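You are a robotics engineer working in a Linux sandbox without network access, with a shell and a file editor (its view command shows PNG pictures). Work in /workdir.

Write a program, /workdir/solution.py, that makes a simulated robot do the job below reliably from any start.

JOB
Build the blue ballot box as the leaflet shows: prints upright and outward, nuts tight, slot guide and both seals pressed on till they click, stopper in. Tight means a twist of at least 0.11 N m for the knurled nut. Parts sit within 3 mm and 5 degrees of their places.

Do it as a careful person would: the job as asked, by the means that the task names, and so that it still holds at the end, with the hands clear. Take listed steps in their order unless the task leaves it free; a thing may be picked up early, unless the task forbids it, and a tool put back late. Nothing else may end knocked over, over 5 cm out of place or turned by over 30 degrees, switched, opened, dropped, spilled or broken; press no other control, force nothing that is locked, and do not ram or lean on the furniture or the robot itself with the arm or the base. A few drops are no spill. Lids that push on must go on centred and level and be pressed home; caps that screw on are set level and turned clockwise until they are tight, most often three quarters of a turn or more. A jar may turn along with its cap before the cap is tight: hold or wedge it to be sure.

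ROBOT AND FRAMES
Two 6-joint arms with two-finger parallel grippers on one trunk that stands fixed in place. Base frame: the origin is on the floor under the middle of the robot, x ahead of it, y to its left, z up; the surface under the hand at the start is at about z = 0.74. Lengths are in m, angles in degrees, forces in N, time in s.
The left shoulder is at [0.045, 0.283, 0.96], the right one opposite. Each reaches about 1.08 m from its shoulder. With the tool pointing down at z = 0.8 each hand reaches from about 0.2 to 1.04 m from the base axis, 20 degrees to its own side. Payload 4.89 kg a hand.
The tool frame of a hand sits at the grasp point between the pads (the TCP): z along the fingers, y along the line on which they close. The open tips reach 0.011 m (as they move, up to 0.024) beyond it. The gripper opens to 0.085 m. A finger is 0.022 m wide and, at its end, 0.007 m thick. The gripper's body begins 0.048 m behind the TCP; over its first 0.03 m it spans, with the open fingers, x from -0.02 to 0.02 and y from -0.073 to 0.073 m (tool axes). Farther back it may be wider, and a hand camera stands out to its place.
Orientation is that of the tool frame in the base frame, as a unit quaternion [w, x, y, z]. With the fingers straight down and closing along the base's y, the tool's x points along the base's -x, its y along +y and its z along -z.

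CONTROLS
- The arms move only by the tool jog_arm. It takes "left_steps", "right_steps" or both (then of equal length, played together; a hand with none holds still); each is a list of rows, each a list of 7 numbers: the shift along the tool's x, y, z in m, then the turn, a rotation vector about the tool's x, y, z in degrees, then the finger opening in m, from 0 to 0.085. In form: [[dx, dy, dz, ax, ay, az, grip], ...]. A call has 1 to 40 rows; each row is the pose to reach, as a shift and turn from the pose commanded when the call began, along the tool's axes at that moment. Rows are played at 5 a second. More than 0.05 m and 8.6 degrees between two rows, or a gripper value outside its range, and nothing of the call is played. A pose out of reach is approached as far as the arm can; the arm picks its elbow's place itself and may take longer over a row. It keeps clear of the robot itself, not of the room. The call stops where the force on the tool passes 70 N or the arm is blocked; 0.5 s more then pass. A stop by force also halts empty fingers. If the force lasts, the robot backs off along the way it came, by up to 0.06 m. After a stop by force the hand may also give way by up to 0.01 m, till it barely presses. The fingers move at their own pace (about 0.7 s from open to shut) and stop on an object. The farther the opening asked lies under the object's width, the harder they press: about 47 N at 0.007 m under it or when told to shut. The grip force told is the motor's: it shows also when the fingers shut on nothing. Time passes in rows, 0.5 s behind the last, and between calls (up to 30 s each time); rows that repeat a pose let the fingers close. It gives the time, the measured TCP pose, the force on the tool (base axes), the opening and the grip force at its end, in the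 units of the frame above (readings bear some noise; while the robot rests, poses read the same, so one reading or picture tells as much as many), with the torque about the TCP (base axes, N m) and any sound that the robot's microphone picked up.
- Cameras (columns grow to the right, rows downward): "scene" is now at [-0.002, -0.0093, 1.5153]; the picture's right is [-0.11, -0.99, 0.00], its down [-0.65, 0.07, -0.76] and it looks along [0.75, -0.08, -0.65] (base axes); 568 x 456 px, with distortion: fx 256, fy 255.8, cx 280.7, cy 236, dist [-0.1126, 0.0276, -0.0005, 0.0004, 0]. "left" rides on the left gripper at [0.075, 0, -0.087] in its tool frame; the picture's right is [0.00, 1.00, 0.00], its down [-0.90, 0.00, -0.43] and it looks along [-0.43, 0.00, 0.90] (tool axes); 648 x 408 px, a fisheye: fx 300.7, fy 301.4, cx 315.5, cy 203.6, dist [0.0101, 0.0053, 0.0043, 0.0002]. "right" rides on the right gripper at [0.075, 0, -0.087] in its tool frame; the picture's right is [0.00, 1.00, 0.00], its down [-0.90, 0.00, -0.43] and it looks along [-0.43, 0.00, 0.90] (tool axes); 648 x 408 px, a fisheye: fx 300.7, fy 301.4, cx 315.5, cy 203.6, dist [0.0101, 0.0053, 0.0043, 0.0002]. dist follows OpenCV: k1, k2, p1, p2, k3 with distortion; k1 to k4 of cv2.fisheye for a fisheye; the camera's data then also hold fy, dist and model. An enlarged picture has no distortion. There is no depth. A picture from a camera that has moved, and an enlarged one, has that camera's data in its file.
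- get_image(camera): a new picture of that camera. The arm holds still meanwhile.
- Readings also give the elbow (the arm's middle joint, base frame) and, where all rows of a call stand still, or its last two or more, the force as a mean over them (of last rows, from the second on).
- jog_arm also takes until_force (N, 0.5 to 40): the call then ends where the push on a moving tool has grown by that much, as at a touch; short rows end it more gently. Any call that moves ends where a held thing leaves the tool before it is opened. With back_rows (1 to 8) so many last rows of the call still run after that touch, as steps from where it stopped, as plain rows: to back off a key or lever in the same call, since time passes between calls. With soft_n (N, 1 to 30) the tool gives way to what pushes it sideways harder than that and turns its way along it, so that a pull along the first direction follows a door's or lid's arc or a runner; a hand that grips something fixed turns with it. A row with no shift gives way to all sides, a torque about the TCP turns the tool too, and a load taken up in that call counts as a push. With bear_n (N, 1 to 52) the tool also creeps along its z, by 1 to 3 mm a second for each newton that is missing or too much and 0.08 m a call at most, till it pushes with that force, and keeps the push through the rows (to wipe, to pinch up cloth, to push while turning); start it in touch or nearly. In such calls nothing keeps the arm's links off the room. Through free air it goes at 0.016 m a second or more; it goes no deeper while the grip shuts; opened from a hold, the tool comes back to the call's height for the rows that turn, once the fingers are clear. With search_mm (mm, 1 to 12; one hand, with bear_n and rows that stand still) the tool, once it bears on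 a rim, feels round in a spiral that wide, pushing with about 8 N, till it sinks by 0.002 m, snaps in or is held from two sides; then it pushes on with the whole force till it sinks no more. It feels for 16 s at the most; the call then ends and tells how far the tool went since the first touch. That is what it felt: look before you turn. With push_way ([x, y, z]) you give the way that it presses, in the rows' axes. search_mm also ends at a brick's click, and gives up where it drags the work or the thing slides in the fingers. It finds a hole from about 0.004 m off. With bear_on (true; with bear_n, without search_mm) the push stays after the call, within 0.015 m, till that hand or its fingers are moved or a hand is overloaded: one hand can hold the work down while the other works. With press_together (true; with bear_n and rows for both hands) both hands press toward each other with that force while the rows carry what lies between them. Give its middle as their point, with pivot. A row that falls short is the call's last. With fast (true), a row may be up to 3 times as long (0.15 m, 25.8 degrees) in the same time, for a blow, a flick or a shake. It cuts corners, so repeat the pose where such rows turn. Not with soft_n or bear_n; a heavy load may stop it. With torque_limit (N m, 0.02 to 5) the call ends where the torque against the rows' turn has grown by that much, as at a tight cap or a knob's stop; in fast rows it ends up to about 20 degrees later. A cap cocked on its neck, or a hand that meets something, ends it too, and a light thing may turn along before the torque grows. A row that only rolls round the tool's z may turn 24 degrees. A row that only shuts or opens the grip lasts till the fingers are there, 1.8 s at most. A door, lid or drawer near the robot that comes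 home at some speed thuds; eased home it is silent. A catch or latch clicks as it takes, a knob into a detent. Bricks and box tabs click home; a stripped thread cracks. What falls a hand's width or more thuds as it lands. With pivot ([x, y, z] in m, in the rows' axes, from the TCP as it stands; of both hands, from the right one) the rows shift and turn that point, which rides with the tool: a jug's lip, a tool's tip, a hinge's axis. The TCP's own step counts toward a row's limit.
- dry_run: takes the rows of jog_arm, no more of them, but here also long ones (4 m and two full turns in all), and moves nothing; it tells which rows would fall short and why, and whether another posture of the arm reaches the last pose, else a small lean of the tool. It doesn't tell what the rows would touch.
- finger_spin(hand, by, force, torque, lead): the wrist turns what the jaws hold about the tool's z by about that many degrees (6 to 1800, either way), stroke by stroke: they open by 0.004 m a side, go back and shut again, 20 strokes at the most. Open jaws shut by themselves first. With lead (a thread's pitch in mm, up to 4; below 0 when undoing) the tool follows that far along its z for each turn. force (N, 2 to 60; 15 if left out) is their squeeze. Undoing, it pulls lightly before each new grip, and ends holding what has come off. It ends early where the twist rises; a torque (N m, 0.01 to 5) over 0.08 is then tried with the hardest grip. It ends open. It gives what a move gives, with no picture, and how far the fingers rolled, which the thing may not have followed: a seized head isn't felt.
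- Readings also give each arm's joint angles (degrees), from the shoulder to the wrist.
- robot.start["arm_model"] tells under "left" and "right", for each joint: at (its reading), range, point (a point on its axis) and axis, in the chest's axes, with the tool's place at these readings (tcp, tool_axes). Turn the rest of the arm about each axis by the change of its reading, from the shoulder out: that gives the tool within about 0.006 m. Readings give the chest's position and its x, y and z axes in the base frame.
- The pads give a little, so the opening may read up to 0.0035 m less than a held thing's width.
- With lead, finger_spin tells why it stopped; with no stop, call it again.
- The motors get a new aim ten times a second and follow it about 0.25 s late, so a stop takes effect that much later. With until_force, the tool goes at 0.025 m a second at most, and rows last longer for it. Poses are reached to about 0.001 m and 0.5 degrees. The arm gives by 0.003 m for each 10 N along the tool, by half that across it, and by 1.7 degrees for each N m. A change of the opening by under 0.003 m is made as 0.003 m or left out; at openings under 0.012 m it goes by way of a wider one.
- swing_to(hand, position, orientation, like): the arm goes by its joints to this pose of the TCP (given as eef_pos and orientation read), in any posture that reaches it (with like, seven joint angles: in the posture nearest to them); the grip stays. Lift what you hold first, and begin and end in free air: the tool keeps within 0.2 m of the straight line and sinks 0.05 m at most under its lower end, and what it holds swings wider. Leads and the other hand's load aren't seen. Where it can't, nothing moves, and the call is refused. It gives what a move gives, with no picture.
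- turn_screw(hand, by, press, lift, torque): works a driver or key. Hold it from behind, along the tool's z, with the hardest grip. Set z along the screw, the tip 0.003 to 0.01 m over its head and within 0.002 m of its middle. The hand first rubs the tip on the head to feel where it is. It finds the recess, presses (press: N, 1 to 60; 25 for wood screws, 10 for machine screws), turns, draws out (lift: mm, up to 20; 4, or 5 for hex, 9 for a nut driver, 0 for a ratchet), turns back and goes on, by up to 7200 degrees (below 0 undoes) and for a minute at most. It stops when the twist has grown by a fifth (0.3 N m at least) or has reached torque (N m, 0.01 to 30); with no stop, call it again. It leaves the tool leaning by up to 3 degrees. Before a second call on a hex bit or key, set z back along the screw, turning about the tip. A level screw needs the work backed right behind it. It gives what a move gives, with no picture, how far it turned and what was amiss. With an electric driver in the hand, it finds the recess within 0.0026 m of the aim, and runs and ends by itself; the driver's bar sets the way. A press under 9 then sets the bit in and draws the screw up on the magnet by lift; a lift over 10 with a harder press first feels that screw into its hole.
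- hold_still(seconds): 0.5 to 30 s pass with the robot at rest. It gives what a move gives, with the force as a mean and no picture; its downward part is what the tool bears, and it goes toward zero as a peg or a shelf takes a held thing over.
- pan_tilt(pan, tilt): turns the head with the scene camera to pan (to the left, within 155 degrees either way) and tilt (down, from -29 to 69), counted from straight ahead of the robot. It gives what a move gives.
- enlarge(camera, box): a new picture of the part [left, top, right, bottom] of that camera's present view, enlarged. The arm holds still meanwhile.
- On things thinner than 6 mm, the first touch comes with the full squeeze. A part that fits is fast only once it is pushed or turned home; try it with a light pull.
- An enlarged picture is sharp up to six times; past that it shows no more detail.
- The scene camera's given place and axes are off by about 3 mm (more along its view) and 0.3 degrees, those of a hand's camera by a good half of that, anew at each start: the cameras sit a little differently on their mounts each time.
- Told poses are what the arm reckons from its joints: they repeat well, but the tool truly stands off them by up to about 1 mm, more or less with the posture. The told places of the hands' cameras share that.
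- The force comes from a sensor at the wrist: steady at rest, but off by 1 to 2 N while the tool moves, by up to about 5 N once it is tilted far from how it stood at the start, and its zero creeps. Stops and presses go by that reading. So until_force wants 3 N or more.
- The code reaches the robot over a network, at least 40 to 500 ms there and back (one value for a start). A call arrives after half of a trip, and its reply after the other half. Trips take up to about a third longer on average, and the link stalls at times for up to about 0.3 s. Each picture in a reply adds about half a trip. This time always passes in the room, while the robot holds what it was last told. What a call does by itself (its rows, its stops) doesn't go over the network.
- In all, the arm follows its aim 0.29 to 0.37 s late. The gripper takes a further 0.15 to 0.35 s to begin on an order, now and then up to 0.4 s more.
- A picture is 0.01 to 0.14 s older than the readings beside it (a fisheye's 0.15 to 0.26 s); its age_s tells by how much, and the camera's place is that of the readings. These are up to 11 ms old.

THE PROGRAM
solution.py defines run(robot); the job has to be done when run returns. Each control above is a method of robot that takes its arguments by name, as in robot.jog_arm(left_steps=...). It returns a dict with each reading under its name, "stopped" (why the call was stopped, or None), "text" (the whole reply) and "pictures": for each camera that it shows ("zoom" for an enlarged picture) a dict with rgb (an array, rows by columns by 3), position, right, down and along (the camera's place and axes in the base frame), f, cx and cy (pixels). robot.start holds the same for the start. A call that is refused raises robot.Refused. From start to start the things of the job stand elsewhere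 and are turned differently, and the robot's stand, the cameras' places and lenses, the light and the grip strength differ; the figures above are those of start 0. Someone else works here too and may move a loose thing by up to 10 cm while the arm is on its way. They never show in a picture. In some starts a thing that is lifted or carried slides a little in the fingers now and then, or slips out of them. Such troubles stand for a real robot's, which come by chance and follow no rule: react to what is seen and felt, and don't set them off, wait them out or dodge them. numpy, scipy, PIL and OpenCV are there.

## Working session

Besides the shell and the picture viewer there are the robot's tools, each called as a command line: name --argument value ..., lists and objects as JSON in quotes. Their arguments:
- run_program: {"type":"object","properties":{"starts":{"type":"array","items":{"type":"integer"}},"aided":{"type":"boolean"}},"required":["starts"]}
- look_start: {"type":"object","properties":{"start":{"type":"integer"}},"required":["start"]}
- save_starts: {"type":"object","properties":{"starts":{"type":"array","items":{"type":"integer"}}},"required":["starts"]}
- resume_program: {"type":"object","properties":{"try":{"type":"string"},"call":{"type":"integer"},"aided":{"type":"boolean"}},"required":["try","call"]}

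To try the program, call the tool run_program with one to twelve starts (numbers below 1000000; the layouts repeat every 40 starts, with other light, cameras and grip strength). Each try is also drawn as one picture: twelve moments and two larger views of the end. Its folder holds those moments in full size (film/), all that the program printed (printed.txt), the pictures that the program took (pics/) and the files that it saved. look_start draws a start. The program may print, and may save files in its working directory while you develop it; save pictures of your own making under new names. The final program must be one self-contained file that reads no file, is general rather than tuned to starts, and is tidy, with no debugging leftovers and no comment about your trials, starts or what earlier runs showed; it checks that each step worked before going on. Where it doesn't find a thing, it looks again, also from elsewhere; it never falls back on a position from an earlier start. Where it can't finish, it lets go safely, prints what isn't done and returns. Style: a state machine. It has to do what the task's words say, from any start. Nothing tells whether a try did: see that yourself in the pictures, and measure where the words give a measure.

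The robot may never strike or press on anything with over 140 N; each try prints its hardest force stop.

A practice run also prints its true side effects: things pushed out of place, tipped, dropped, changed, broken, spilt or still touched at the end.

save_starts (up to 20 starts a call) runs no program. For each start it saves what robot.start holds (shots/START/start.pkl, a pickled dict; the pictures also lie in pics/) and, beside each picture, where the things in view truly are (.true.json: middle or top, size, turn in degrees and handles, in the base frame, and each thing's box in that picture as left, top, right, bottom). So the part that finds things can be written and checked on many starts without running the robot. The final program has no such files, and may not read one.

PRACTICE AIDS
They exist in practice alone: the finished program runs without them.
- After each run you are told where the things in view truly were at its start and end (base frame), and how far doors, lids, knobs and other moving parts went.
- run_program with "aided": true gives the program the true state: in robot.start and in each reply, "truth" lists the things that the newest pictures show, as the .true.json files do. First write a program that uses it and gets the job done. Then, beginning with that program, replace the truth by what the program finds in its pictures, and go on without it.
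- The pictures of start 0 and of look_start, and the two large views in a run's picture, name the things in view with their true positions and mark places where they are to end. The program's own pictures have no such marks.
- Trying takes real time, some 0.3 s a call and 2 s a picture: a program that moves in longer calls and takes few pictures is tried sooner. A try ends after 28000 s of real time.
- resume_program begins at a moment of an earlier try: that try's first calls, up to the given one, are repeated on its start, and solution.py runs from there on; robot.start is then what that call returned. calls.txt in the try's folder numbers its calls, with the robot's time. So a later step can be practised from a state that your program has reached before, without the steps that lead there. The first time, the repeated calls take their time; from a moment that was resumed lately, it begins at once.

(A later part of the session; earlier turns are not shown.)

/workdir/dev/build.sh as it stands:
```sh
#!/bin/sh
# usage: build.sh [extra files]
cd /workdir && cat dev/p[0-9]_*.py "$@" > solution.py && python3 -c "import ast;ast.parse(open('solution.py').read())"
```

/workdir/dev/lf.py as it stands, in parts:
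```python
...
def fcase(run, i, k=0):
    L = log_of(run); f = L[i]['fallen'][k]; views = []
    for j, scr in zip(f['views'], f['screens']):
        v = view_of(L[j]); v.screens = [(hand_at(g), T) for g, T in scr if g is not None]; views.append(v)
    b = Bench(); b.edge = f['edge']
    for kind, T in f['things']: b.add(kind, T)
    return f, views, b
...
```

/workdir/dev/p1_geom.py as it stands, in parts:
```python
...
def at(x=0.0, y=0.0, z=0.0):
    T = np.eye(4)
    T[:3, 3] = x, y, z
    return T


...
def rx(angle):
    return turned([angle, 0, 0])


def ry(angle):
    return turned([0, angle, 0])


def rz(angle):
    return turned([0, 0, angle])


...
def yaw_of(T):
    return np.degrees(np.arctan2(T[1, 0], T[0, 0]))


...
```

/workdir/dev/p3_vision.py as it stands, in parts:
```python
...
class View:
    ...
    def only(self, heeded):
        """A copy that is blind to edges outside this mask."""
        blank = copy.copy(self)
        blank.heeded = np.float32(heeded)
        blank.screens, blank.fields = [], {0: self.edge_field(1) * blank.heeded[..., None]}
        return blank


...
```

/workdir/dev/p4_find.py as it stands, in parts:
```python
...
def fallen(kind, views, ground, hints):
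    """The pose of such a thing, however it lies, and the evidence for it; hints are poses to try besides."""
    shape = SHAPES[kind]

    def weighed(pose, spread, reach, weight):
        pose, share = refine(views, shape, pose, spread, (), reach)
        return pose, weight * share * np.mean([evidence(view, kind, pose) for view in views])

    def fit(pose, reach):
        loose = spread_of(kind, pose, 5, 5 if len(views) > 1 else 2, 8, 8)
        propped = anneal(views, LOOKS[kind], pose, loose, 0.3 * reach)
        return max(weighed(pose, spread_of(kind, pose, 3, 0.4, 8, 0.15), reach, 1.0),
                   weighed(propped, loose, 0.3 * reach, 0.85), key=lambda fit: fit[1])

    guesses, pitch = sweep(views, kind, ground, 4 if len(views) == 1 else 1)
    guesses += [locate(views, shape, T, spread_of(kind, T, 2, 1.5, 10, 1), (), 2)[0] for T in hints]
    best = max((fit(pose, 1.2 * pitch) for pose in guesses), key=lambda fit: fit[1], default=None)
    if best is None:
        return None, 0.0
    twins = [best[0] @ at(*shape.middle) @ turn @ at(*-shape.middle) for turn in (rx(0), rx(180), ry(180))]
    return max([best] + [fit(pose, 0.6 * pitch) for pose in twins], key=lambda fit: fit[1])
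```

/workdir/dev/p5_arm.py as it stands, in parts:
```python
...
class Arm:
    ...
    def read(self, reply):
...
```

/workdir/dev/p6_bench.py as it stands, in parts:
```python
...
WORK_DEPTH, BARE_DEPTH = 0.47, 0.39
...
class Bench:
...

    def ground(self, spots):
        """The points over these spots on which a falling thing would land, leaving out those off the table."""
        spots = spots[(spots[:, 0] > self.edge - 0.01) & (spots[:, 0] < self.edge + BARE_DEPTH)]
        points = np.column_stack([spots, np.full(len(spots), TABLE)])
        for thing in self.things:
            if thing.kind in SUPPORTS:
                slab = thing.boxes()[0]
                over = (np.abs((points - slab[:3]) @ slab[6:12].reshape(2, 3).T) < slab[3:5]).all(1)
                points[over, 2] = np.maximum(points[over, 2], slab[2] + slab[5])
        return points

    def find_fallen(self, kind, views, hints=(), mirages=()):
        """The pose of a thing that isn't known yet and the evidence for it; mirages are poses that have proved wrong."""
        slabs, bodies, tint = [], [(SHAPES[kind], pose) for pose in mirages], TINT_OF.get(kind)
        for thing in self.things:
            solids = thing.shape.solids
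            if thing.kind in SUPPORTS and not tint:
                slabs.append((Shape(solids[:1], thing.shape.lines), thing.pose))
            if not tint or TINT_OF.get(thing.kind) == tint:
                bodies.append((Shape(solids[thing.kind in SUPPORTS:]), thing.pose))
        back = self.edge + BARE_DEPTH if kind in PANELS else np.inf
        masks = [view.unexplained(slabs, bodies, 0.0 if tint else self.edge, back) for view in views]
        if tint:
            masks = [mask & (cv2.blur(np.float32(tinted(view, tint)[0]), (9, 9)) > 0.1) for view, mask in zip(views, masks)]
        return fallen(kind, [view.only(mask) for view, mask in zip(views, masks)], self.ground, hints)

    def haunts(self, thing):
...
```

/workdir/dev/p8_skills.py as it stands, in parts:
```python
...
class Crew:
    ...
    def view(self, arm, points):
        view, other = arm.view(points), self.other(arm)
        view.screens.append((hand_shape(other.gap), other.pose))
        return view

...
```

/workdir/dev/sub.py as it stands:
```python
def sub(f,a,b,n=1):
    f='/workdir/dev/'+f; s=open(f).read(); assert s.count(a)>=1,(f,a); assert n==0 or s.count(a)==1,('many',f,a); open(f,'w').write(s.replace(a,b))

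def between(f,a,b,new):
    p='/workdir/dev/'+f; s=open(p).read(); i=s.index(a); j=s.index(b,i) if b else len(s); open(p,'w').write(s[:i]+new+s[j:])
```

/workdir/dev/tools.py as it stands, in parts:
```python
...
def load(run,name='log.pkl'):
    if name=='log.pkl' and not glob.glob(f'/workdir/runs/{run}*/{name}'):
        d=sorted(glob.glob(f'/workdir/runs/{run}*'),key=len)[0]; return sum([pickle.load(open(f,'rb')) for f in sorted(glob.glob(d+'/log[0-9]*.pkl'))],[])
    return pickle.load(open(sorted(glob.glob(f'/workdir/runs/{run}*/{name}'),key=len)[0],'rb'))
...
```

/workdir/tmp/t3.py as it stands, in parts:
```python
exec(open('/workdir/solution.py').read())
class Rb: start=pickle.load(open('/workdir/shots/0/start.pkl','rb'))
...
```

```bash
cd /workdir && cat dev/p1_geom.py dev/p7_plan.py; sed -n 30,48p dev/p6_bench.py; grep -n "def slide" -A10 dev/p8_skills.py
```

```text
"""Builds the blue ballot box with two arms and their hand cameras.

The right hand fits every part. The left hand fetches the panels and passes them over.
Parts are found by colour or shape, then measured by fitting their edges in enlarged pictures.
Poses are 4 x 4 matrices in the base frame; lengths are in m, angles in degrees.
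"""
import collections
import copy
import enum
import functools
import itertools

import cv2
import numpy as np
from scipy.spatial import ConvexHull
from scipy.spatial.transform import Rotation

# ---------------------------------------------------------------- poses

MM = 0.001
TABLE = 0.74
UP = np.array([0.0, 0.0, 1.0])


def at(x=0.0, y=0.0, z=0.0):
    T = np.eye(4)
    T[:3, 3] = x, y, z
    return T


def turned(rotvec):
    T = np.eye(4)
    T[:3, :3] = cv2.Rodrigues(np.radians(np.asarray(rotvec, float)))[0]
    return T


def rx(angle):
    return turned([angle, 0, 0])


def ry(angle):
    return turned([0, angle, 0])


def rz(angle):
    return turned([0, 0, angle])


def inv(T):
    out = np.eye(4)
    out[:3, :3] = T[:3, :3].T
    out[:3, 3] = -T[:3, :3].T @ T[:3, 3]
    return out


def apply(T, points):
    return np.asarray(points, float) @ T[:3, :3].T + T[:3, 3]


def norm(v):
    return np.linalg.norm(v, axis=-1)


def unit(v):
    return v / np.maximum(norm(v), 1e-12)[..., None]


def rotvec_of(T):
    return Rotation.from_matrix(T[:3, :3]).as_rotvec(degrees=True)


def nudge(step):
    """The pose made of a shift (first three numbers) and a rotation vector (last three)."""
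    return at(*step[:3]) @ turned(step[3:])


def nudges(steps):
    poses = np.tile(np.eye(4), (len(steps), 1, 1))
    poses[:, :3, :3] = Rotation.from_rotvec(steps[:, 3:], degrees=True).as_matrix()
    poses[:, :3, 3] = steps[:, :3]
    return poses


def site(x=0.0, y=0.0, z=0.0, turn=0.0):
    """A pose from a place in mm and a turn about z."""
    return at(x * MM, y * MM, z * MM) @ rz(turn)


def yaw_of(T):
    return np.degrees(np.arctan2(T[1, 0], T[0, 0]))


def lean_of(T):
    return np.degrees(np.arccos(np.clip(T[2, 2], -1, 1)))


def levelled(T, z):
    """The pose set upright at that height."""
    return at(*T[:2, 3], z) @ rz(yaw_of(T))


def angle_between(A, B):
    return norm(rotvec_of(inv(A) @ B))


def apart(A, B):
    return norm(A[:3, 3] - B[:3, 3])


def wrap(angle, period=360.0):
    return (angle + period / 2) % period - period / 2


DOWN = ry(180)


def pointing(yaw, tilt=0.0):
    """A tool that points down, then swung by tilt away from its camera's side."""
    return rz(yaw) @ ry(-tilt) @ DOWN


# ---------------------------------------------------------------- solids

class Solid:
    """A convex body: its faces hide things, and its edges, if sharp, can be measured in pictures."""

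    def __init__(self, points, sharp=True):
        self.points, self.sharp = np.asarray(points, float), sharp
        hull = ConvexHull(self.points)
        normals = hull.equations[:, :3]
        edges = [(*np.delete(hull.simplices[i], k), i, j)
                 for i, near in enumerate(hull.neighbors) for k, j in enumerate(near)
                 if j > i and normals[i] @ normals[j] < 1 - 1e-7]
        a, b, i, j = np.array(edges).T
        self.a, self.b, self.n1, self.n2 = self.points[a], self.points[b], normals[i], normals[j]
        self.planes = np.unique(np.round(hull.equations, 7), axis=0)
        self.low, self.high = self.points.min(0), self.points.max(0)

    def edges(self, eye):
        """The ends of the outline's edges and the sharp creases seen from eye."""
        f1 = ((eye - self.a) * self.n1).sum(1) > 0
        f2 = ((eye - self.a) * self.n2).sum(1) > 0
        seen = (f1 != f2) | (f1 & f2 & ((self.n1 * self.n2).sum(1) < 0.8))
        return self.a[seen], self.b[seen]

    def hides(self, points, eye, grow):
        """Which sight lines from points to eye pass through the body grown by that much."""
        start = points @ self.planes[:, :3].T + self.planes[:, 3] - grow
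        end = self.planes[:, :3] @ eye + self.planes[:, 3] - grow
        rise = end - start
        cross = -start / np.where(np.abs(rise) < 1e-12, 1e-12, rise)
        enter = np.where(rise < 0, cross, 0).max(1).clip(0)
        leave = np.where(rise >= 0, cross, 1).min(1).clip(None, 1)
        return enter < leave


def block(x, y, z, sharp=True):
    """A box from ranges in mm; a single number means plus and minus that."""
    spans = [s if isinstance(s, tuple) else (-s, s) for s in (x, y, z)]
    return Solid(np.array(list(itertools.product(*spans))) * MM, sharp)


def circle(radius, z, x=0.0, y=0.0, sides=32):
    a = np.linspace(0, 2 * np.pi, sides + 1)
    return np.stack([x + radius * np.cos(a), y + radius * np.sin(a), np.full_like(a, z)], 1) * MM


def lathe(profile, x=0.0, y=0.0, sides=32):
    """A round body from (radius, height) pairs in mm."""
    return Solid(np.vstack([circle(r, z, x, y, sides)[1:] for r, z in profile]))


def rectangle(x, y, z):
    (x0, x1), (y0, y1) = [s if isinstance(s, tuple) else (-s, s) for s in (x, y)]
    return np.array([[x0, y0, z], [x1, y0, z], [x1, y1, z], [x0, y1, z], [x0, y0, z]]) * MM


class Shape:
    """A part's model: solids, and further lines that show on it, such as the rims of holes."""

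    def __init__(self, solids, lines=(), bulk=None):
        self.solids, self.lines = list(solids), list(lines)
        self.points = np.vstack([s.points for s in self.solids] + self.lines)
        self.low, self.high = self.points.min(0), self.points.max(0)
        self.middle = (self.low + self.high) / 2
        self.corners = np.array(list(itertools.product(*zip(self.low, self.high))))
        bulk = bulk or self.solids
        self.middles = np.array([(s.low + s.high) / 2 for s in bulk])
        self.halves = np.array([(s.high - s.low) / 2 for s in bulk])

    def moved(self, T):
        return Shape([Solid(apply(T, s.points), s.sharp) for s in self.solids], [apply(T, line) for line in self.lines])

    def boxes(self, pose):
        """Its bulk as rows of middle, half sizes and axes."""
        axes = np.tile(pose[:3, :3].T.ravel(), (len(self.middles), 1))
        return np.hstack([apply(pose, self.middles), self.halves, axes])


def extents(boxes):
    """How far boxes reach from their middles along the base frame's axes."""
    return np.abs(boxes[:, 6:].reshape(-1, 3, 3) * boxes[:, 3:6, None]).sum(1)


def clearance(first, second):
    """The gap between two sets of boxes, capped at 5 cm; negative where they overlap."""
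    if not len(first) or not len(second):
        return 0.05
    spread = np.abs(first[:, None, :3] - second[None, :, :3]) - extents(first)[:, None] - extents(second)[None]
    i, j = np.nonzero(spread.max(2) < 0.05)
    if not len(i):
        return 0.05
    a, b = first[i], second[j]
    A, B = a[:, 6:].reshape(-1, 3, 3), b[:, 6:].reshape(-1, 3, 3)
    crosses = np.cross(A[:, :, None], B[:, None]).reshape(-1, 9, 3)
    crosses = np.where(norm(crosses)[..., None] > 1e-3, unit(crosses), A[:, :1])
    axes = np.concatenate([A, B, crosses], 1)
    gaps = (np.abs(axes @ (b[:, :3] - a[:, :3])[..., None])
            - np.abs(axes @ A.transpose(0, 2, 1)) @ a[:, 3:6, None]
            - np.abs(axes @ B.transpose(0, 2, 1)) @ b[:, 3:6, None])
    return float(min(0.05, gaps.max(1).min()))


# ---------------------------------------------------------------- planning

def way_strain(arm, way, tool, width, obstacles):
    """How awkward it is to carry a part along that way and let go at its end; tool is the hand's pose on it."""
    poses = [pose @ tool for pose in way]
    return arm.strain(poses[:-1] + approach(poses[-1]), width + 8 * MM, obstacles) if way else 0.0


def best_grip(arm, thing, grips, ways, here, there):
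    """The easiest grip that takes the thing from among the boxes here along one of the ways among those there."""
    best, choice, easiest_way = np.inf, None, 0.0
    for grip in sorted(grips, key=lambda grip: grip.cost):
        if grip.cost + easiest_way >= best:
            break
        T = thing.pose @ grip.pose
        taking = grip.cost + arm.strain(lifting(thing.kind, T), grip.width + grip.spare, here)
        if taking + easiest_way < best:
            costs = [way_strain(arm, way, grip.pose, grip.width, there) for way in ways]
            if taking + min(costs) < best:
                best, choice, easiest_way = taking + min(costs), (grip, ways[np.argmin(costs)]), 0.8 * min(costs)
    return choice


def can_take(arm, thing, obstacles, grips=None):
    return any(arm.strain(lifting(thing.kind, thing.pose @ grip.pose), grip.width + grip.spare, obstacles) < np.inf
               for grip in grips or GRIPS[thing.kind])


def sliding(start, goal, step=0.01):
    """Poses along the table from start to goal."""
    shift, turn = (goal - start)[:3, 3], wrap(yaw_of(goal) - yaw_of(start))
    count = int(max(norm(shift) / step, abs(turn) * 0.002 / step)) + 1
    return [at(*shift * s) @ start @ rz(turn * s) for s in np.arange(1, count + 1) / count]


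def swept(shape, start, goal):
    return np.vstack([shape.boxes(T) for T in sliding(start, goal, 0.015)])


def slides(pose, distance, turn, step):
    """Poses round this one within that distance and turn, each with its cost, the nearest first."""
    line = step * np.arange(-int(distance / step), int(distance / step) + 1)
    moves = [(np.hypot(x, y) + 0.002 * abs(a), x, y, a) for x in line for y in line for a in range(-turn, turn + 1, 5)
             if np.hypot(x, y) <= distance]
    return ((cost, at(x, y) @ pose @ rz(a)) for cost, x, y, a in sorted(moves))


def can_slide(bench, thing, goal, fixtures, berth=8 * MM):
    """Whether the thing stays on the table and keeps off the fixtures on its way to the goal."""
    margin = min(berth, clearance(thing.boxes(), fixtures) - MM)
    return (apply(goal, thing.shape.corners)[:, 0].min() > bench.edge + 0.01
            and clearance(swept(thing.shape, thing.pose, goal), fixtures) > margin)


def sliding_grip(bench, arm, thing, goal, cleared=()):
    """The grip by which to slide a thing to the goal, on its leading side if the hand can; None if there is none."""
    heading = unit(apply(inv(thing.pose), goal[:3, 3])[:2])
    grips = [grip._replace(cost=grip.cost + 1 - unit(grip.pose[:2, 3]) @ heading) for grip in GRIPS[thing.kind]]
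    here, there = bench.boxes(*cleared), bench.boxes(*cleared, *bench.with_riders(thing))
    choice = best_grip(arm, thing, grips, [sliding(thing.pose, goal, 0.015)], here, there)
    return choice and choice[0]


def can_build(arm, seats, pose, margin):
    """Whether the arm, pointing down, can work at every rod and side of a base that stands there."""
    if any(arm.slack(pose @ site(x, y, 200) @ DOWN) < margin for x, y in CORNERS):
        return False
    for seat in seats:
        if seat.kind in PANELS:
            tools = [seat.way(T)[0] @ taking_over(seat.kind).pose for T in all_round(seat.symmetry, pose @ seat.pose)]
            if not any(arm.slack(T) > margin and abs(arm.twist(T)) < 172 - 600 * margin for T in tools):
                return False
    return True


def small_parts(bench):
    return [thing for kind in ("nut", "seal", "guide", "stopper") for thing in bench.loose(kind)]


def base_place(bench, arm, seats):
    """Where to build: where the base stands, or else the place in reach that is easiest to slide it to."""
    base = bench.one("base")
    hemmed_in = [thing for thing in small_parts(bench) if not can_take(arm, thing, bench.boxes(thing))]
    lasting = bench.boxes(base, bench.one("top"), *bench.all("post"), *small_parts(bench))

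    def leaves_room(pose):
        return all(can_take(arm, thing, np.vstack([lasting, FINISHED.boxes(pose)])) for thing in hemmed_in
                   if clearance(BASE.boxes(pose), thing.boxes()) < 0.05)

    if can_build(arm, seats, base.pose, 8 * MM) and leaves_room(base.pose):
        return base.pose
    small = [thing for thing in small_parts(bench) if thing not in hemmed_in]
    fixtures = bench.boxes(base, *small)
    for slack, berth in ((14 * MM, 8 * MM), (10 * MM, 2 * MM)):
        best, choice = np.inf, None
        for cost, pose in slides(base.pose, 0.24, 45, 0.012):
            if cost >= best:
                break
            if can_build(arm, seats, pose, slack) and can_slide(bench, base, pose, fixtures, berth) and leaves_room(pose):
                path = swept(BASE, base.pose, pose)
                cost += 0.03 * sum(clearance(path, thing.boxes()) < 8 * MM for thing in small)
                if cost < best and sliding_grip(bench, arm, base, pose, small):
                    best, choice = cost, pose
        if choice is not None:
            return choice
    raise Trouble("there is no room for the base within reach")


def rack_place(bench, arm):
    """Where the rack has to stand for its panels to be in reach, with as small a move as will do."""
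    rack = bench.one("rack")
    family = bench.with_riders(rack)
    fixtures = bench.boxes(*family, *small_parts(bench))

    def in_reach(pose, panel, margin):
        ways = (lifting(panel.kind, pose @ inv(rack.pose) @ panel.pose @ grip.pose) for grip in GRIPS[panel.kind])
        return any(min(map(arm.slack, way)) > margin and arm.strain(way, SPARE, fixtures) < np.inf for way in ways)

    if all(in_reach(rack.pose, panel, 7 * MM) for panel in family[1:]):
        return rack.pose
    for margin in (16 * MM, 9 * MM):
        for _, pose in slides(rack.pose @ rack.origin, 0.038, 20, 0.007):
            if all(in_reach(pose, panel, margin) for panel in family[:0:-1]) and can_slide(bench, rack, pose, fixtures):
                return pose
    raise Trouble("the panels are out of reach")


def in_the_way(bench, arm, goal):
    """A small part that lies where the base has to go, or that the finished box would shut in."""
    base = bench.one("base")
    path, box = swept(BASE, base.pose, goal), FINISHED.boxes(goal)
    for thing in small_parts(bench):
        blocks = goal is not base.pose and clearance(path, thing.boxes()) < 8 * MM
        shut_in = not can_take(arm, thing, np.vstack([bench.boxes(thing, base), box]))
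        if (blocks or shut_in) and can_take(arm, thing, bench.boxes(thing)):
            return thing
    return None


def free_spots(bench, arm, thing, avoid, count=10):
    """Free spots on the table from which the arm can take the thing whichever way it is turned, the nearest first."""
    half = max(thing.shape.high - thing.shape.low) / 2
    footprint = Shape([block(0.8 * half / MM, 0.8 * half / MM, (0, 20))])
    others, turns = np.vstack([bench.boxes(thing), avoid]), () if thing.kind in PANELS else (0, 45, 90, 135)

    def is_free(T):
        return (arm.slack(at(z=0.1) @ T @ DOWN) > 0.03 and clearance(footprint.boxes(T), others) > 0.025
                and all(can_take(arm, Thing(thing.kind, T @ rz(turn)), others) for turn in turns))

    grid = [at(bench.edge + x, y, TABLE) for x in np.arange(0.05 + half / 2, 0.4, 0.04) for y in np.arange(-0.72, 0.3, 0.04)]
    return list(itertools.islice(filter(is_free, sorted(grid, key=lambda T: apart(T, thing.pose))), count))


def easiest(arm, ways, obstacles):
    """The way along which the hand carries its load most easily; None if it can take none."""
    costs = [way_strain(arm, way, inv(arm.hold), arm.load.width, obstacles) for way in ways]
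    return ways[np.argmin(costs)] if min(costs, default=np.inf) < np.inf else None


def placings(thing, spots, attitude):
    """The ways to set the thing down on these spots in that attitude."""
    poses = [T @ resting(thing.shape, attitude) for spot in spots for T in all_round(45, spot @ rz(yaw_of(thing.pose)))]
    return [[at(z=0.025) @ T, at(z=4 * MM * (lean_of(T) > 1)) @ T] for T in poses]


def righting(arm, thing, spots, obstacles):
    """The grip and the way by which the thing gets upright onto a free spot, or to where it can be set upright from."""
    spins = range(0, 180, 15) if thing.kind in ROUND and abs(thing.pose[2, 2]) > 0.8 else [0]
    grips = GRIPS[thing.kind] + [grip for spin in spins for grip in turning_grips(thing, ry(0), spin)]
    choice = best_grip(arm, thing, grips, placings(thing, spots, ry(0)), obstacles, obstacles)
    for attitude in HALFWAY.get(thing.kind, [ry(90), ry(-90)]):
        if not choice and lean_of(thing.pose) > 20:
            onward = sorted(turning_grips(Thing(thing.kind, attitude), ry(0), 0), key=lambda grip: grip.cost)[:8]
            ways = [way for way in placings(thing, spots, attitude) if can_take(arm, Thing(thing.kind, way[-1]), obstacles, onward)]
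            for spin in spins if ways else ():
                spun = [[T @ rz(-spin) for T in way] for way in ways]
                choice = choice or best_grip(arm, thing, turning_grips(thing, attitude, spin), spun, obstacles, obstacles)
    return choice


def towing_way(bench, arm, panel, obstacles, fixtures):
    """The poses along which to drag a fallen panel past the fixtures, till it juts out where the arm can take it."""
    shadow = Shape([block(panel.shape.high[0] / MM, PANEL_HIGH / 2, 200)])
    start = levelled(at(*apply(panel.pose, panel.shape.middle)) @ rz(yaw_of(panel.pose)), TABLE)
    lying = resting(panel.shape, rx(90))

    def pose_of(cell):
        return at(0.012 * cell[0], 0.012 * cell[1]) @ start @ rz(10 * cell[2])

    def room(cell):
        pose = pose_of(cell)
        return min(clearance(shadow.boxes(pose), fixtures), pose[0, 3] - bench.edge - 0.025, 0.4 - abs(pose[1, 3]))

    moves = [sign * way for way in np.eye(3, dtype=int) for sign in (-1, 1)]
    before, queue = {(0, 0, 0): None}, collections.deque([((0, 0, 0), room((0, 0, 0)))])
    while queue:
        cell, here = queue.popleft()
        there = Thing(panel.kind, pose_of(cell) @ lying)
        juts = bench.edge - apply(there.pose, panel.shape.corners)[:, 0].min()
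        if cell != (0, 0, 0) and juts > 0.028 and can_take(arm, there, obstacles, edge_grips(there)):
            way = []
            while cell:
                way, cell = [pose_of(cell)] + way, before[cell]
            return way
        for following in (tuple(cell + move) for move in moves):
            if following not in before and abs(following[2]) < 10 and (free := room(following)) > min(4 * MM, here):
                before[following] = cell
                queue.append((following, free))
    return None


def handover_pose(left, right, edge, obstacles):
    """Where the left hand holds out its panel, slanted and turned as little as the two hands allow."""
    middle, grip = at(*left.load.shape.middle), taking_over(left.load.kind)

    def cost(pose):
        giving, taking = pose @ inv(left.hold), pose @ grip.pose
        steepness = max(0, lean_of(giving @ DOWN) - 55) / 10 + lean_of(pose) / 30 + abs(wrap(yaw_of(pose) + 90)) / 40
        return (steepness + left.strain([giving], left.gap, obstacles)
                + right.strain(approach(taking)[:3], 0.02, np.vstack([obstacles, hand_shape(left.gap).boxes(giving)])) / 4)

    return min((at(edge + 0.12, 0.05, 0.92) @ middle @ rz(turn - 90) @ ry(slant) @ inv(middle)
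                for turn in (0, -20, 20) for slant in range(0, 71, 10)), key=cost)
    def spread(self, scale=1.0):
        """How far a fit may take it from where it is thought to be."""
        if self.kind in PANELS and self.carrier:
            return RESTING * [0.5 * scale, 0.5 * scale, 1, 2, 1, 0.5 * scale]
        if lean_of(self.pose) > ASKEW or self.kind in PANELS:
            return spread_of(self.kind, self.pose, 2 * scale, 0.7, 2 * scale, 1.5)
        if self.kind == "stopper" and not self.fitted:
            return RESTING * [scale, scale, 3, 6, 12, scale]
        return RESTING * [scale, scale, 1, 1, 1, 0.01 if self.kind in ROUND else scale]


def joined(things):
    """These things as one shape, in the frame of the first."""
    parts = [thing.shape.moved(inv(things[0].pose) @ thing.pose) for thing in things]
    return Shape([solid for part in parts for solid in part.solids], [line for part in parts for line in part.lines])


class Bench:
    """What is known of the table and the things on it."""
289:    def slide(self, arm, thing, goal):
290-        """Pinches a thing that carries others and slides it along the table."""
291-        self.park(self.other(arm))
292-        grip = sliding_grip(self.bench, arm, thing, goal)
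293-        if not grip:
294-            raise Trouble(f"the {arm.name} hand can't get at the {thing.kind}")
295-        self.stand_by(arm, thing, grip)
296-        self.close_on(arm, thing, grip)
297-        origin = thing.pose @ thing.origin
298-        arm.play([T @ inv(arm.hold) for T in sliding(thing.pose, goal, 0.005)], until_force=25)
299-        self.bench.move(thing, levelled(arm.pose @ arm.hold, TABLE))
```

```bash
cd /workdir && export OMP_NUM_THREADS=1 && sed -n 40,80p dev/lv.py; cat dev/lf.py | head -40; cat dev/layouts.py | head -40
```

```text
    job=Job(robot or R); b=job.bench; b.__dict__.update(S['bench'],things=[]); th=lambda i: None if i is None else b.things[i]
    for d in S['things']: t=b.add(d['kind'],d['pose']); t.__dict__.update(d,shape=t.shape)
    for t in b.things: t.carrier,t.haunts=th(t.carrier),[(p,th(c)) for p,c in t.haunts]
    for a,d in zip((job.builder.right,job.builder.left),S['arms']): a.__dict__.update(d,robot=robot,load=th(d['load']))
    for s,d in zip(job.seats,S['seats']): s.__dict__.update(done=d['done'],part=th(d['part']))
    job.state=State[S['state']]; return job
def survey_views(run): return [view_of(e) for i,e in enumerate(log_of(run)[:12]) if i not in (0,5)]
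# usage: lf.py RUN:view[:k] ... -> /tmp/m.png ; draws the find_fallen results on their views
exec(open('/workdir/dev/lv.py').read())
def fcase(run, i, k=0):
    L = log_of(run); f = L[i]['fallen'][k]; views = []
    for j, scr in zip(f['views'], f['screens']):
        v = view_of(L[j]); v.screens = [(hand_at(g), T) for g, T in scr if g is not None]; views.append(v)
    b = Bench(); b.edge = f['edge']
    for kind, T in f['things']: b.add(kind, T)
    return f, views, b
if __name__ == '__main__' and sys.argv[0].endswith('lf.py'):
    ims, lab = [], []
    for a in sys.argv[1:]:
        run, i, *k = a.split(':'); f, views, b = fcase(run, int(i), int(k[0]) if k else 0)
        for j, v in zip(f['views'], views):
            ims.append(overlay(v, SHAPES[f['kind']], [f['pose']], [], size=400)); lab.append('%s v%d %.2f' % (run[-3:], j, f['weight']))
    tile(ims, min(4, len(ims)), labels=lab)
exec(open('/workdir/dev/tools.py').read())
KINDS={'ballot box base':'base','ballot box top plate':'top','corner post':'post','knurled nut':'nut','printed panel':'printed','red seal':'seal','slot guide':'guide','slot stopper':'stopper','window panel':'window'}
def start_of(s): return pickle.load(open(f'/workdir/shots/{s%40}/start.pkl','rb'))
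def bench_of(s):
    b=Bench(); b.edge=0.58; T=things(s)
    for t in sorted(T,key=lambda t:t['centre'][0]):
        k=KINDS[t['name']]; P=at(t['centre'][0],t['centre'][1],t['foot_top_z'][0])@rz(t['yaw'])
        if k=='stopper' and t['tilt']>45: P=at(*t['centre'][:2],TABLE+0.009)@rz(t['yaw'])@rx(90)@at(z=-0.014)
        if k=='stopper' and 0.745<t['foot_top_z'][0]: b.add(k,P,b.add('stand',at(z=-0.007)@P))
        else: b.add(k,P)
    pans=b.all('window')+b.all('printed'); c=np.mean([p.pose[:3,3] for p in pans],0)
    rack=b.add('rack',at(c[0],c[1],TABLE)@rz(yaw_of(pans[0].pose)))
    for p,sl in zip(pans,RACK_SLOTS): p.carrier=rack; p.pose=rack.pose@sl
    f=np.array([p.pose[:3,3] for p in b.all('post')]); w=np.linalg.svd(f-f.mean(0))[2][0]
    h=b.add('holder',at(*f.mean(0)[:2],TABLE)@rz(np.degrees(np.arctan2(w[1],w[0]))))
    for p in b.all('post'): p.carrier=h
    return b
```

```bash
cd /workdir && export OMP_NUM_THREADS=1 && python3 - <<'E'
exec(open('/workdir/dev/sub.py').read())
sub('p4_find.py', """    twins = [best[0] @ at(*shape.middle) @ turn @ at(*-shape.middle) for turn in (rx(0), rx(180), ry(180))]
""", """    turns = (rz(0), rz(180)) if kind == "top" else (rx(0), rx(180), ry(180))
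    twins = [best[0] @ at(*shape.middle) @ turn @ at(*-shape.middle) for turn in turns]
""")
sub('p6_bench.py', '''    def ground(self, spots):
        """The points over these spots on which a falling thing would land, leaving out those off the table."""
        spots = spots[(spots[:, 0] > self.edge - 0.01) & (spots[:, 0] < self.edge + BARE_DEPTH)]
''', '''    def ground(self, depth, spots):
        """The points over these spots on which a falling thing would land, within that depth of the table."""
        spots = spots[(spots[:, 0] > self.edge - 0.01) & (spots[:, 0] < self.edge + depth)]
''')
sub('p6_bench.py', '''        return fallen(kind, [view.only(mask) for view, mask in zip(views, masks)], self.ground, hints)
''', '''        ground = functools.partial(self.ground, WORK_DEPTH if kind == "top" else BARE_DEPTH)
        return fallen(kind, [view.only(mask) for view, mask in zip(views, masks)], ground, hints)
''')
E
dev/build.sh; head -12 dev/tools.py; grep -n "ground" dev/*.py | grep -v "^dev/p[0-9]" | head
python3 - <<'E'
import sys; sys.argv=['x']
exec(open('/workdir/dev/lf.py').read())
import time
for run,idx in (('034_start2033',(67,68,74,75,81,88,94,101)),('034_start2035',(70,71))):
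    for i in idx:
        f,views,b=fcase(run,i); t=time.time()
        pose,w=b.find_fallen('top',views,f['hints'],f['mirages'])
        print(run,i,np.round(pose[:3,3],4),round(yaw_of(pose),1),round(w,2),'was',round(yaw_of(f['pose']),1),round(f['weight'],2),round(time.time()-t))
E
```

```text
import pickle,sys,numpy as np,cv2,time
np.set_printoptions(precision=4,suppress=True,linewidth=200)
import glob
for f in sorted(glob.glob('/workdir/dev/p[0-9]_*.py')): exec(compile(open(f).read(),f,'exec'))
def load(run,name='log.pkl'):
    if name=='log.pkl' and not glob.glob(f'/workdir/runs/{run}*/{name}'):
        d=sorted(glob.glob(f'/workdir/runs/{run}*'),key=len)[0]; return sum([pickle.load(open(f,'rb')) for f in sorted(glob.glob(d+'/log[0-9]*.pkl'))],[])
    return pickle.load(open(sorted(glob.glob(f'/workdir/runs/{run}*/{name}'),key=len)[0],'rb'))
def told(p):
    T=np.eye(4); R=np.stack([p['right'],p['down'],p['along']],1); u,s,v=np.linalg.svd(R); T[:3,:3]=u@v; T[:3,3]=p['position']; return T
def draw(view,items,gain=1.4,scale=1,crop=None,pad=25):
    im=np.clip(view.rgb[...,::-1]*gain,0,255).astype(np.uint8)
dev/fakedrop.py:16:        g=bench.ground(c[None])
034_start2033 67 [ 0.9549 -0.4256  0.7398] -89.2 3.04 was 90.8 1.76 8
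034_start2033 68 [ 0.9559 -0.4256  0.7392] -89.1 2.0 was 90.9 1.1 15
034_start2033 74 [ 0.9561 -0.4254  0.7395] -89.2 2.85 was 90.8 1.61 8
034_start2033 75 [ 0.9562 -0.4262  0.7395] -89.2 2.01 was 90.9 1.14 17
034_start2033 81 [ 0.9571 -0.4261  0.7394] -89.2 1.68 was 90.9 0.99 16
034_start2033 88 [ 0.9579 -0.4263  0.7393] -89.1 1.6 was 90.9 1.06 16
034_start2033 94 [ 0.96   -0.4261  0.7389] -89.0 2.12 was 91.0 1.18 16
034_start2033 101 [ 0.9606 -0.4261  0.7393] -89.0 1.93 was -89.0 1.72 16
034_start2035 70 [ 0.9312 -0.4436  0.7398] 90.6 2.98 was 90.6 2.98 8
034_start2035 71 [ 0.9311 -0.4434  0.7397] 90.6 2.39 was 90.6 2.39 15
```

```bash
cd /workdir && export OMP_NUM_THREADS=1 && sed -i 's/bench.ground(c\[None\])/bench.ground(BARE_DEPTH,c[None])/' dev/fakedrop.py; cat dev/fakeall.sh; python3 -m pyflakes solution.py 2>&1 | head; awk 'length>130' solution.py | wc -l; awk 'length>120' solution.py | wc -l; nproc
```

```text
export OMP_NUM_THREADS=1; cd /workdir
(python3 dev/fake.py $(seq 0 2 39) > /tmp/fa.txt 2>&1 &  python3 dev/fake.py $(seq 1 2 39) > /tmp/fb.txt 2>&1; wait)
echo built $(cat /tmp/fa.txt /tmp/fb.txt | grep -c "is built"); cat /tmp/fa.txt /tmp/fb.txt | grep -v "is built" | grep -v "^[0-9]* t " | sort | uniq -c | sort -rn | head -8 | cut -c1-150
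cat /tmp/fa.txt /tmp/fb.txt | grep -A1 "Not done" | grep "^[0-9]* t " | cut -c1-120 | head -5
cat /tmp/fa.txt /tmp/fb.txt | grep "^[0-9]* t " | tr ' ' '\n' | grep -E "^[a-z]+[0-9]+x?$" | sort | uniq -c | tr -s ' \n' ' '
python3.13: No module named pyflakes
1
22
1
```

```bash
cd /workdir && ls runs/034_start2029/film; python3 - <<'E'
import re,ast,collections
s=open('/workdir/solution.py').read()
t=ast.parse(s)
names=collections.Counter(re.findall(r'[A-Za-z_][A-Za-z_0-9]*',re.sub(r'"""[\s\S]*?"""','',s)))
defs=[]
for n in ast.walk(t):
    if isinstance(n,(ast.FunctionDef,ast.ClassDef)): defs.append(n.name)
for n in t.body:
    if isinstance(n,ast.Assign):
        for x in ast.walk(n.targets[0]):
            if isinstance(x,ast.Name): defs.append(x.id)
print([d for d in defs if names[d]<2])
# unused args / locals
for f in ast.walk(t):
    if isinstance(f,ast.FunctionDef):
        loads={x.id for x in ast.walk(f) if isinstance(x,ast.Name) and isinstance(x.ctx,ast.Load)}
        stores={x.id for x in ast.walk(f) if isinstance(x,ast.Name) and isinstance(x.ctx,ast.Store)}|{a.arg for a in f.args.args}
        u=stores-loads-{'_','self'}
        if u: print(f.name,u)
attrs=collections.Counter(x.attr for x in ast.walk(t) if isinstance(x,ast.Attribute) and isinstance(x.ctx,ast.Load))
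print({x.attr for x in ast.walk(t) if isinstance(x,ast.Attribute) and isinstance(x.ctx,ast.Store) and not attrs[x.attr]})
print([l for l in s.splitlines() if '#' in l])
E
```

```text
00_0s.png
01_68s.png
02_111s.png
03_156s.png
04_223s.png
05_315s.png
06_441s.png
07_607s.png
08_837s.png
09_985s.png
10_1159s.png
11_1348s.png
[]
{'force', 'missed'}
['# ---------------------------------------------------------------- poses', '# ---------------------------------------------------------------- solids', '# ---------------------------------------------------------------- the parts, in mm from their feet', '# ---------------------------------------------------------------- pictures', '# ---------------------------------------------------------------- finding things', '# ---------------------------------------------------------------- finding what has fallen', '# ---------------------------------------------------------------- the arms', '# ---------------------------------------------------------------- the things on the table', '# ---------------------------------------------------------------- grips and seats', '# ---------------------------------------------------------------- planning', '# ---------------------------------------------------------------- looking', '# ---------------------------------------------------------------- handling', '# ---------------------------------------------------------------- the job']
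```

```bash
cd /workdir && ls pics tmp | head -40; find . -iname "*leaf*" | head; ls runs | head -20; df -h . | tail -1
```

```text
pics:

tmp:
a.png
b.png
c.png
fix.pkl
m.png
m0.png
m1.png
m2.png
m3.png
t1.py
t10.py
t11.py
t2.py
t3.py
t4.py
t5.py
t6.py
t7.py
t8.py
t9.py
003_start0
004_start0
005_start0
006_start0
007_start0
008_start0
009_start0
009_start24
009_start36
009_start7
010_start36
011_start36
012_start36
013_start36
014_start36
015_start36
016_start36
017_start36
018_start36
019_start36
/dev/vda        252G  4.6G   77G   6% /
```

```bash
cd /workdir && ls start0 start0/pics shots/0 shots/0/pics runs/003_start0 runs/004_start0 2>&1 | head -50; sed -n 1,60p runs/003_start0/solution.py | head -80
```

```text
runs/003_start0:
calls.txt
film.png
pics
printed.txt
solution.py

runs/004_start0:
calls.txt
film.png
log.pkl
printed.txt
solution.py

shots/0:
pics
start.pkl

shots/0/pics:
000_left.json
000_left.png
000_left.true.json
000_right.json
000_right.png
000_right.true.json
000_scene.json
000_scene.png
000_scene.true.json

start0:
pics

start0/pics:
000_left.json
000_left.png
000_right.json
000_right.png
000_scene.json
000_scene.png
from PIL import Image
def run(robot):
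    def save(r, n):
        for c,p in r["pictures"].items():
            print(n, c, p['rgb'].shape, {k:v for k,v in p.items() if k!='rgb'})
    r = robot.enlarge(camera="scene", box=[236,140,336,215]); save(r,'a'); print(r['text'])
    r = robot.enlarge(camera="scene", box=[240,185,380,275]); save(r,'a')
    r = robot.enlarge(camera="scene", box=[170,190,270,285]); save(r,'a')
    r = robot.enlarge(camera="right", box=[190,180,400,370]); save(r,'a')
    r = robot.enlarge(camera="left", box=[160,120,400,390]); save(r,'a')
```

```bash
cd /workdir && ls -la runs/003_start0/pics; sed -n 1,80p runs/004_start0/solution.py | tail -40 | cut -c1-200; python3 - <<'E'
import pickle
L=pickle.load(open('/workdir/runs/004_start0/log.pkl','rb'))
print(type(L),len(L))
for e in (L if isinstance(L,list) else L.items()):
    try: print({k:(getattr(v,'shape',None) or (v if isinstance(v,str) else '')) for k,v in e.items()})
    except Exception as x: print(str(e)[:100])
E
```

```text
total 1940
drwxr-xr-x 2 agent agent   4096 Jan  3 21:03 .
drwxr-xr-x 3 agent agent   4096 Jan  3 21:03 ..
-rw-r--r-- 1 agent agent 320525 Jan  1  1970 001_zoom.png
-rw-r--r-- 1 agent agent 313863 Jan  1  1970 002_zoom.png
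-rw-r--r-- 1 agent agent 307961 Jan  1  1970 003_zoom.png
-rw-r--r-- 1 agent agent 592137 Jan  1  1970 004_zoom.png
-rw-r--r-- 1 agent agent 432842 Jan  1  1970 005_zoom.png
    def zoom(s,h,box,name=None):
        r=s.r.enlarge(camera=h,box=[int(b) for b in box]); p=r['pictures']['zoom']; s.keep(h,p,name); return p
    def keep(s,h,p,name):
        p=dict(p); p['hand']=h; p['name']=name
        if h!='scene': p['tcp']=s.pose(h)
        s.log.append(p)
    def dump(s): pickle.dump(s.log,open('log.pkl','wb'))
def project(p,X):
    import cv2
    X=np.atleast_2d(X)-p['position']; c=np.stack([X@p['right'],X@p['down'],X@p['along']],1)
    if p.get('model')=='fisheye':
        r=np.hypot(c[:,0],c[:,1]); th=np.arctan2(r,c[:,2]); k=p['dist']
        td=th*(1+k[0]*th**2+k[1]*th**4+k[2]*th**6+k[3]*th**8)
        return np.stack([p['cx']+p['f']*td*c[:,0]/r,p['cy']+p['fy']*td*c[:,1]/r],1)
    x,y=c[:,0]/c[:,2],c[:,1]/c[:,2]
    if 'dist' in p:
        k=p['dist']; r2=x*x+y*y; g=1+k[0]*r2+k[1]*r2*r2+k[4]*r2**3
        x,y=x*g+2*k[2]*x*y+k[3]*(r2+2*x*x),y*g+k[2]*(r2+2*y*y)+2*k[3]*x*y
    return np.stack([p['cx']+p['f']*x,p['cy']+p.get('fy',p['f'])*y],1)
def run(robot):
    b=Bot(robot)
    def look(h,target,R,dist,half,name):
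        b.camgo(h,target,R,dist)
        b.zoom(h,[315-half,204-half,315+half,204+half],name)
    r=b.go('right',[0.66,-0.34,1.0],ori(0),verbose=True); print(r.keys(), r['pictures'].keys())
    r=robot.dry_run(right_steps=b.rows('right',[1.0,-0.1,0.9],ori(0),step=1)); print(r['text'], r.keys())
    # small parts
    look('right',[0.798,-0.396,0.75],ori(0,0),0.2,110,'guide')
    look('right',[0.798,-0.396,0.75],ori(80,30),0.2,110,'guide')
    look('right',[0.838,-0.272,0.75],ori(0,0),0.18,54,'nut')
    look('right',[0.724,-0.271,0.75],ori(0,20),0.2,54,'seal')
    b.go('right',[0.8,-0.45,0.92],ori(0))
    look('right',[0.946,-0.51,0.755],ori(-70,25),0.22,90,'stopper')
    look('right',[0.946,-0.51,0.755],ori(0,25),0.2,70,'stopper')
    look('right',[0.972,-0.366,0.755],ori(0,10),0.28,130,'top')
    b.go('right',[0.8,-0.35,1.0],ori(0))
    look('right',[0.918,-0.116,0.78],ori(20,10),0.33,150,'base')
    b.go('right',[0.72,-0.25,1.0],ori(0,20))
    look('right',[0.864,-0.213,0.885],ori(10,35),0.17,54,'rod')
    b.go('right',[0.72,-0.25,1.05],ori(0,20))
<class 'list'> 14
{'position': (3,), 'right': (3,), 'down': (3,), 'along': (3,), 'f': '', 'cx': '', 'cy': '', 'age_s': '', 'rgb': (648, 648, 3), 'hand': 'right', 'name': 'guide', 'tcp': ''}
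{'position': (3,), 'right': (3,), 'down': (3,), 'along': (3,), 'f': '', 'cx': '', 'cy': '', 'age_s': '', 'rgb': (648, 648, 3), 'hand': 'right', 'name': 'guide', 'tcp': ''}
{'position': (3,), 'right': (3,), 'down': (3,), 'along': (3,), 'f': '', 'cx': '', 'cy': '', 'age_s': '', 'rgb': (648, 648, 3), 'hand': 'right', 'name': 'nut', 'tcp': ''}
{'position': (3,), 'right': (3,), 'down': (3,), 'along': (3,), 'f': '', 'cx': '', 'cy': '', 'age_s': '', 'rgb': (648, 648, 3), 'hand': 'right', 'name': 'seal', 'tcp': ''}
{'position': (3,), 'right': (3,), 'down': (3,), 'along': (3,), 'f': '', 'cx': '', 'cy': '', 'age_s': '', 'rgb': (648, 648, 3), 'hand': 'right', 'name': 'stopper', 'tcp': ''}
{'position': (3,), 'right': (3,), 'down': (3,), 'along': (3,), 'f': '', 'cx': '', 'cy': '', 'age_s': '', 'rgb': (648, 648, 3), 'hand': 'right', 'name': 'stopper', 'tcp': ''}
{'position': (3,), 'right': (3,), 'down': (3,), 'along': (3,), 'f': '', 'cx': '', 'cy': '', 'age_s': '', 'rgb': (648, 648, 3), 'hand': 'right', 'name': 'top', 'tcp': ''}
{'position': (3,), 'right': (3,), 'down': (3,), 'along': (3,), 'f': '', 'cx': '', 'cy': '', 'age_s': '', 'rgb': (648, 648, 3), 'hand': 'right', 'name': 'base', 'tcp': ''}
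{'position': (3,), 'right': (3,), 'down': (3,), 'along': (3,), 'f': '', 'cx': '', 'cy': '', 'age_s': '', 'rgb': (648, 648, 3), 'hand': 'right', 'name': 'rod', 'tcp': ''}
{'position': (3,), 'right': (3,), 'down': (3,), 'along': (3,), 'f': '', 'cx': '', 'cy': '', 'fy': '', 'dist': (4,), 'model': 'fisheye', 'age_s': '', 'rgb': (408, 648, 3), 'hand': 'right', 'name': 'leaflet', 'tcp': ''}
{'position': (3,), 'right': (3,), 'down': (3,), 'along': (3,), 'f': '', 'cx': '', 'cy': '', 'age_s': '', 'rgb': (648, 648, 3), 'hand': 'right', 'name': 'leaflet', 'tcp': ''}
{'position': (3,), 'right': (3,), 'down': (3,), 'along': (3,), 'f': '', 'cx': '', 'cy': '', 'age_s': '', 'rgb': (648, 648, 3), 'hand': 'left', 'name': 'post', 'tcp': ''}
{'position': (3,), 'right': (3,), 'down': (3,), 'along': (3,), 'f': '', 'cx': '', 'cy': '', 'age_s': '', 'rgb': (648, 648, 3), 'hand': 'left', 'name': 'rack', 'tcp': ''}
{'position': (3,), 'right': (3,), 'down': (3,), 'along': (3,), 'f': '', 'cx': '', 'cy': '', 'age_s': '', 'rgb': (648, 648, 3), 'hand': 'left', 'name': 'rack', 'tcp': ''}
```

```bash
cd /workdir && python3 - <<'E'
import pickle,cv2,numpy as np
L=pickle.load(open('/workdir/runs/004_start0/log.pkl','rb'))
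im=L[10]['rgb'][...,::-1]
cv2.imwrite('/workdir/tmp/leaflet.png',cv2.resize(np.clip(im*1.3,0,255).astype(np.uint8),None,fx=2,fy=2,interpolation=cv2.INTER_CUBIC))
E
```

```text
(no output)
```

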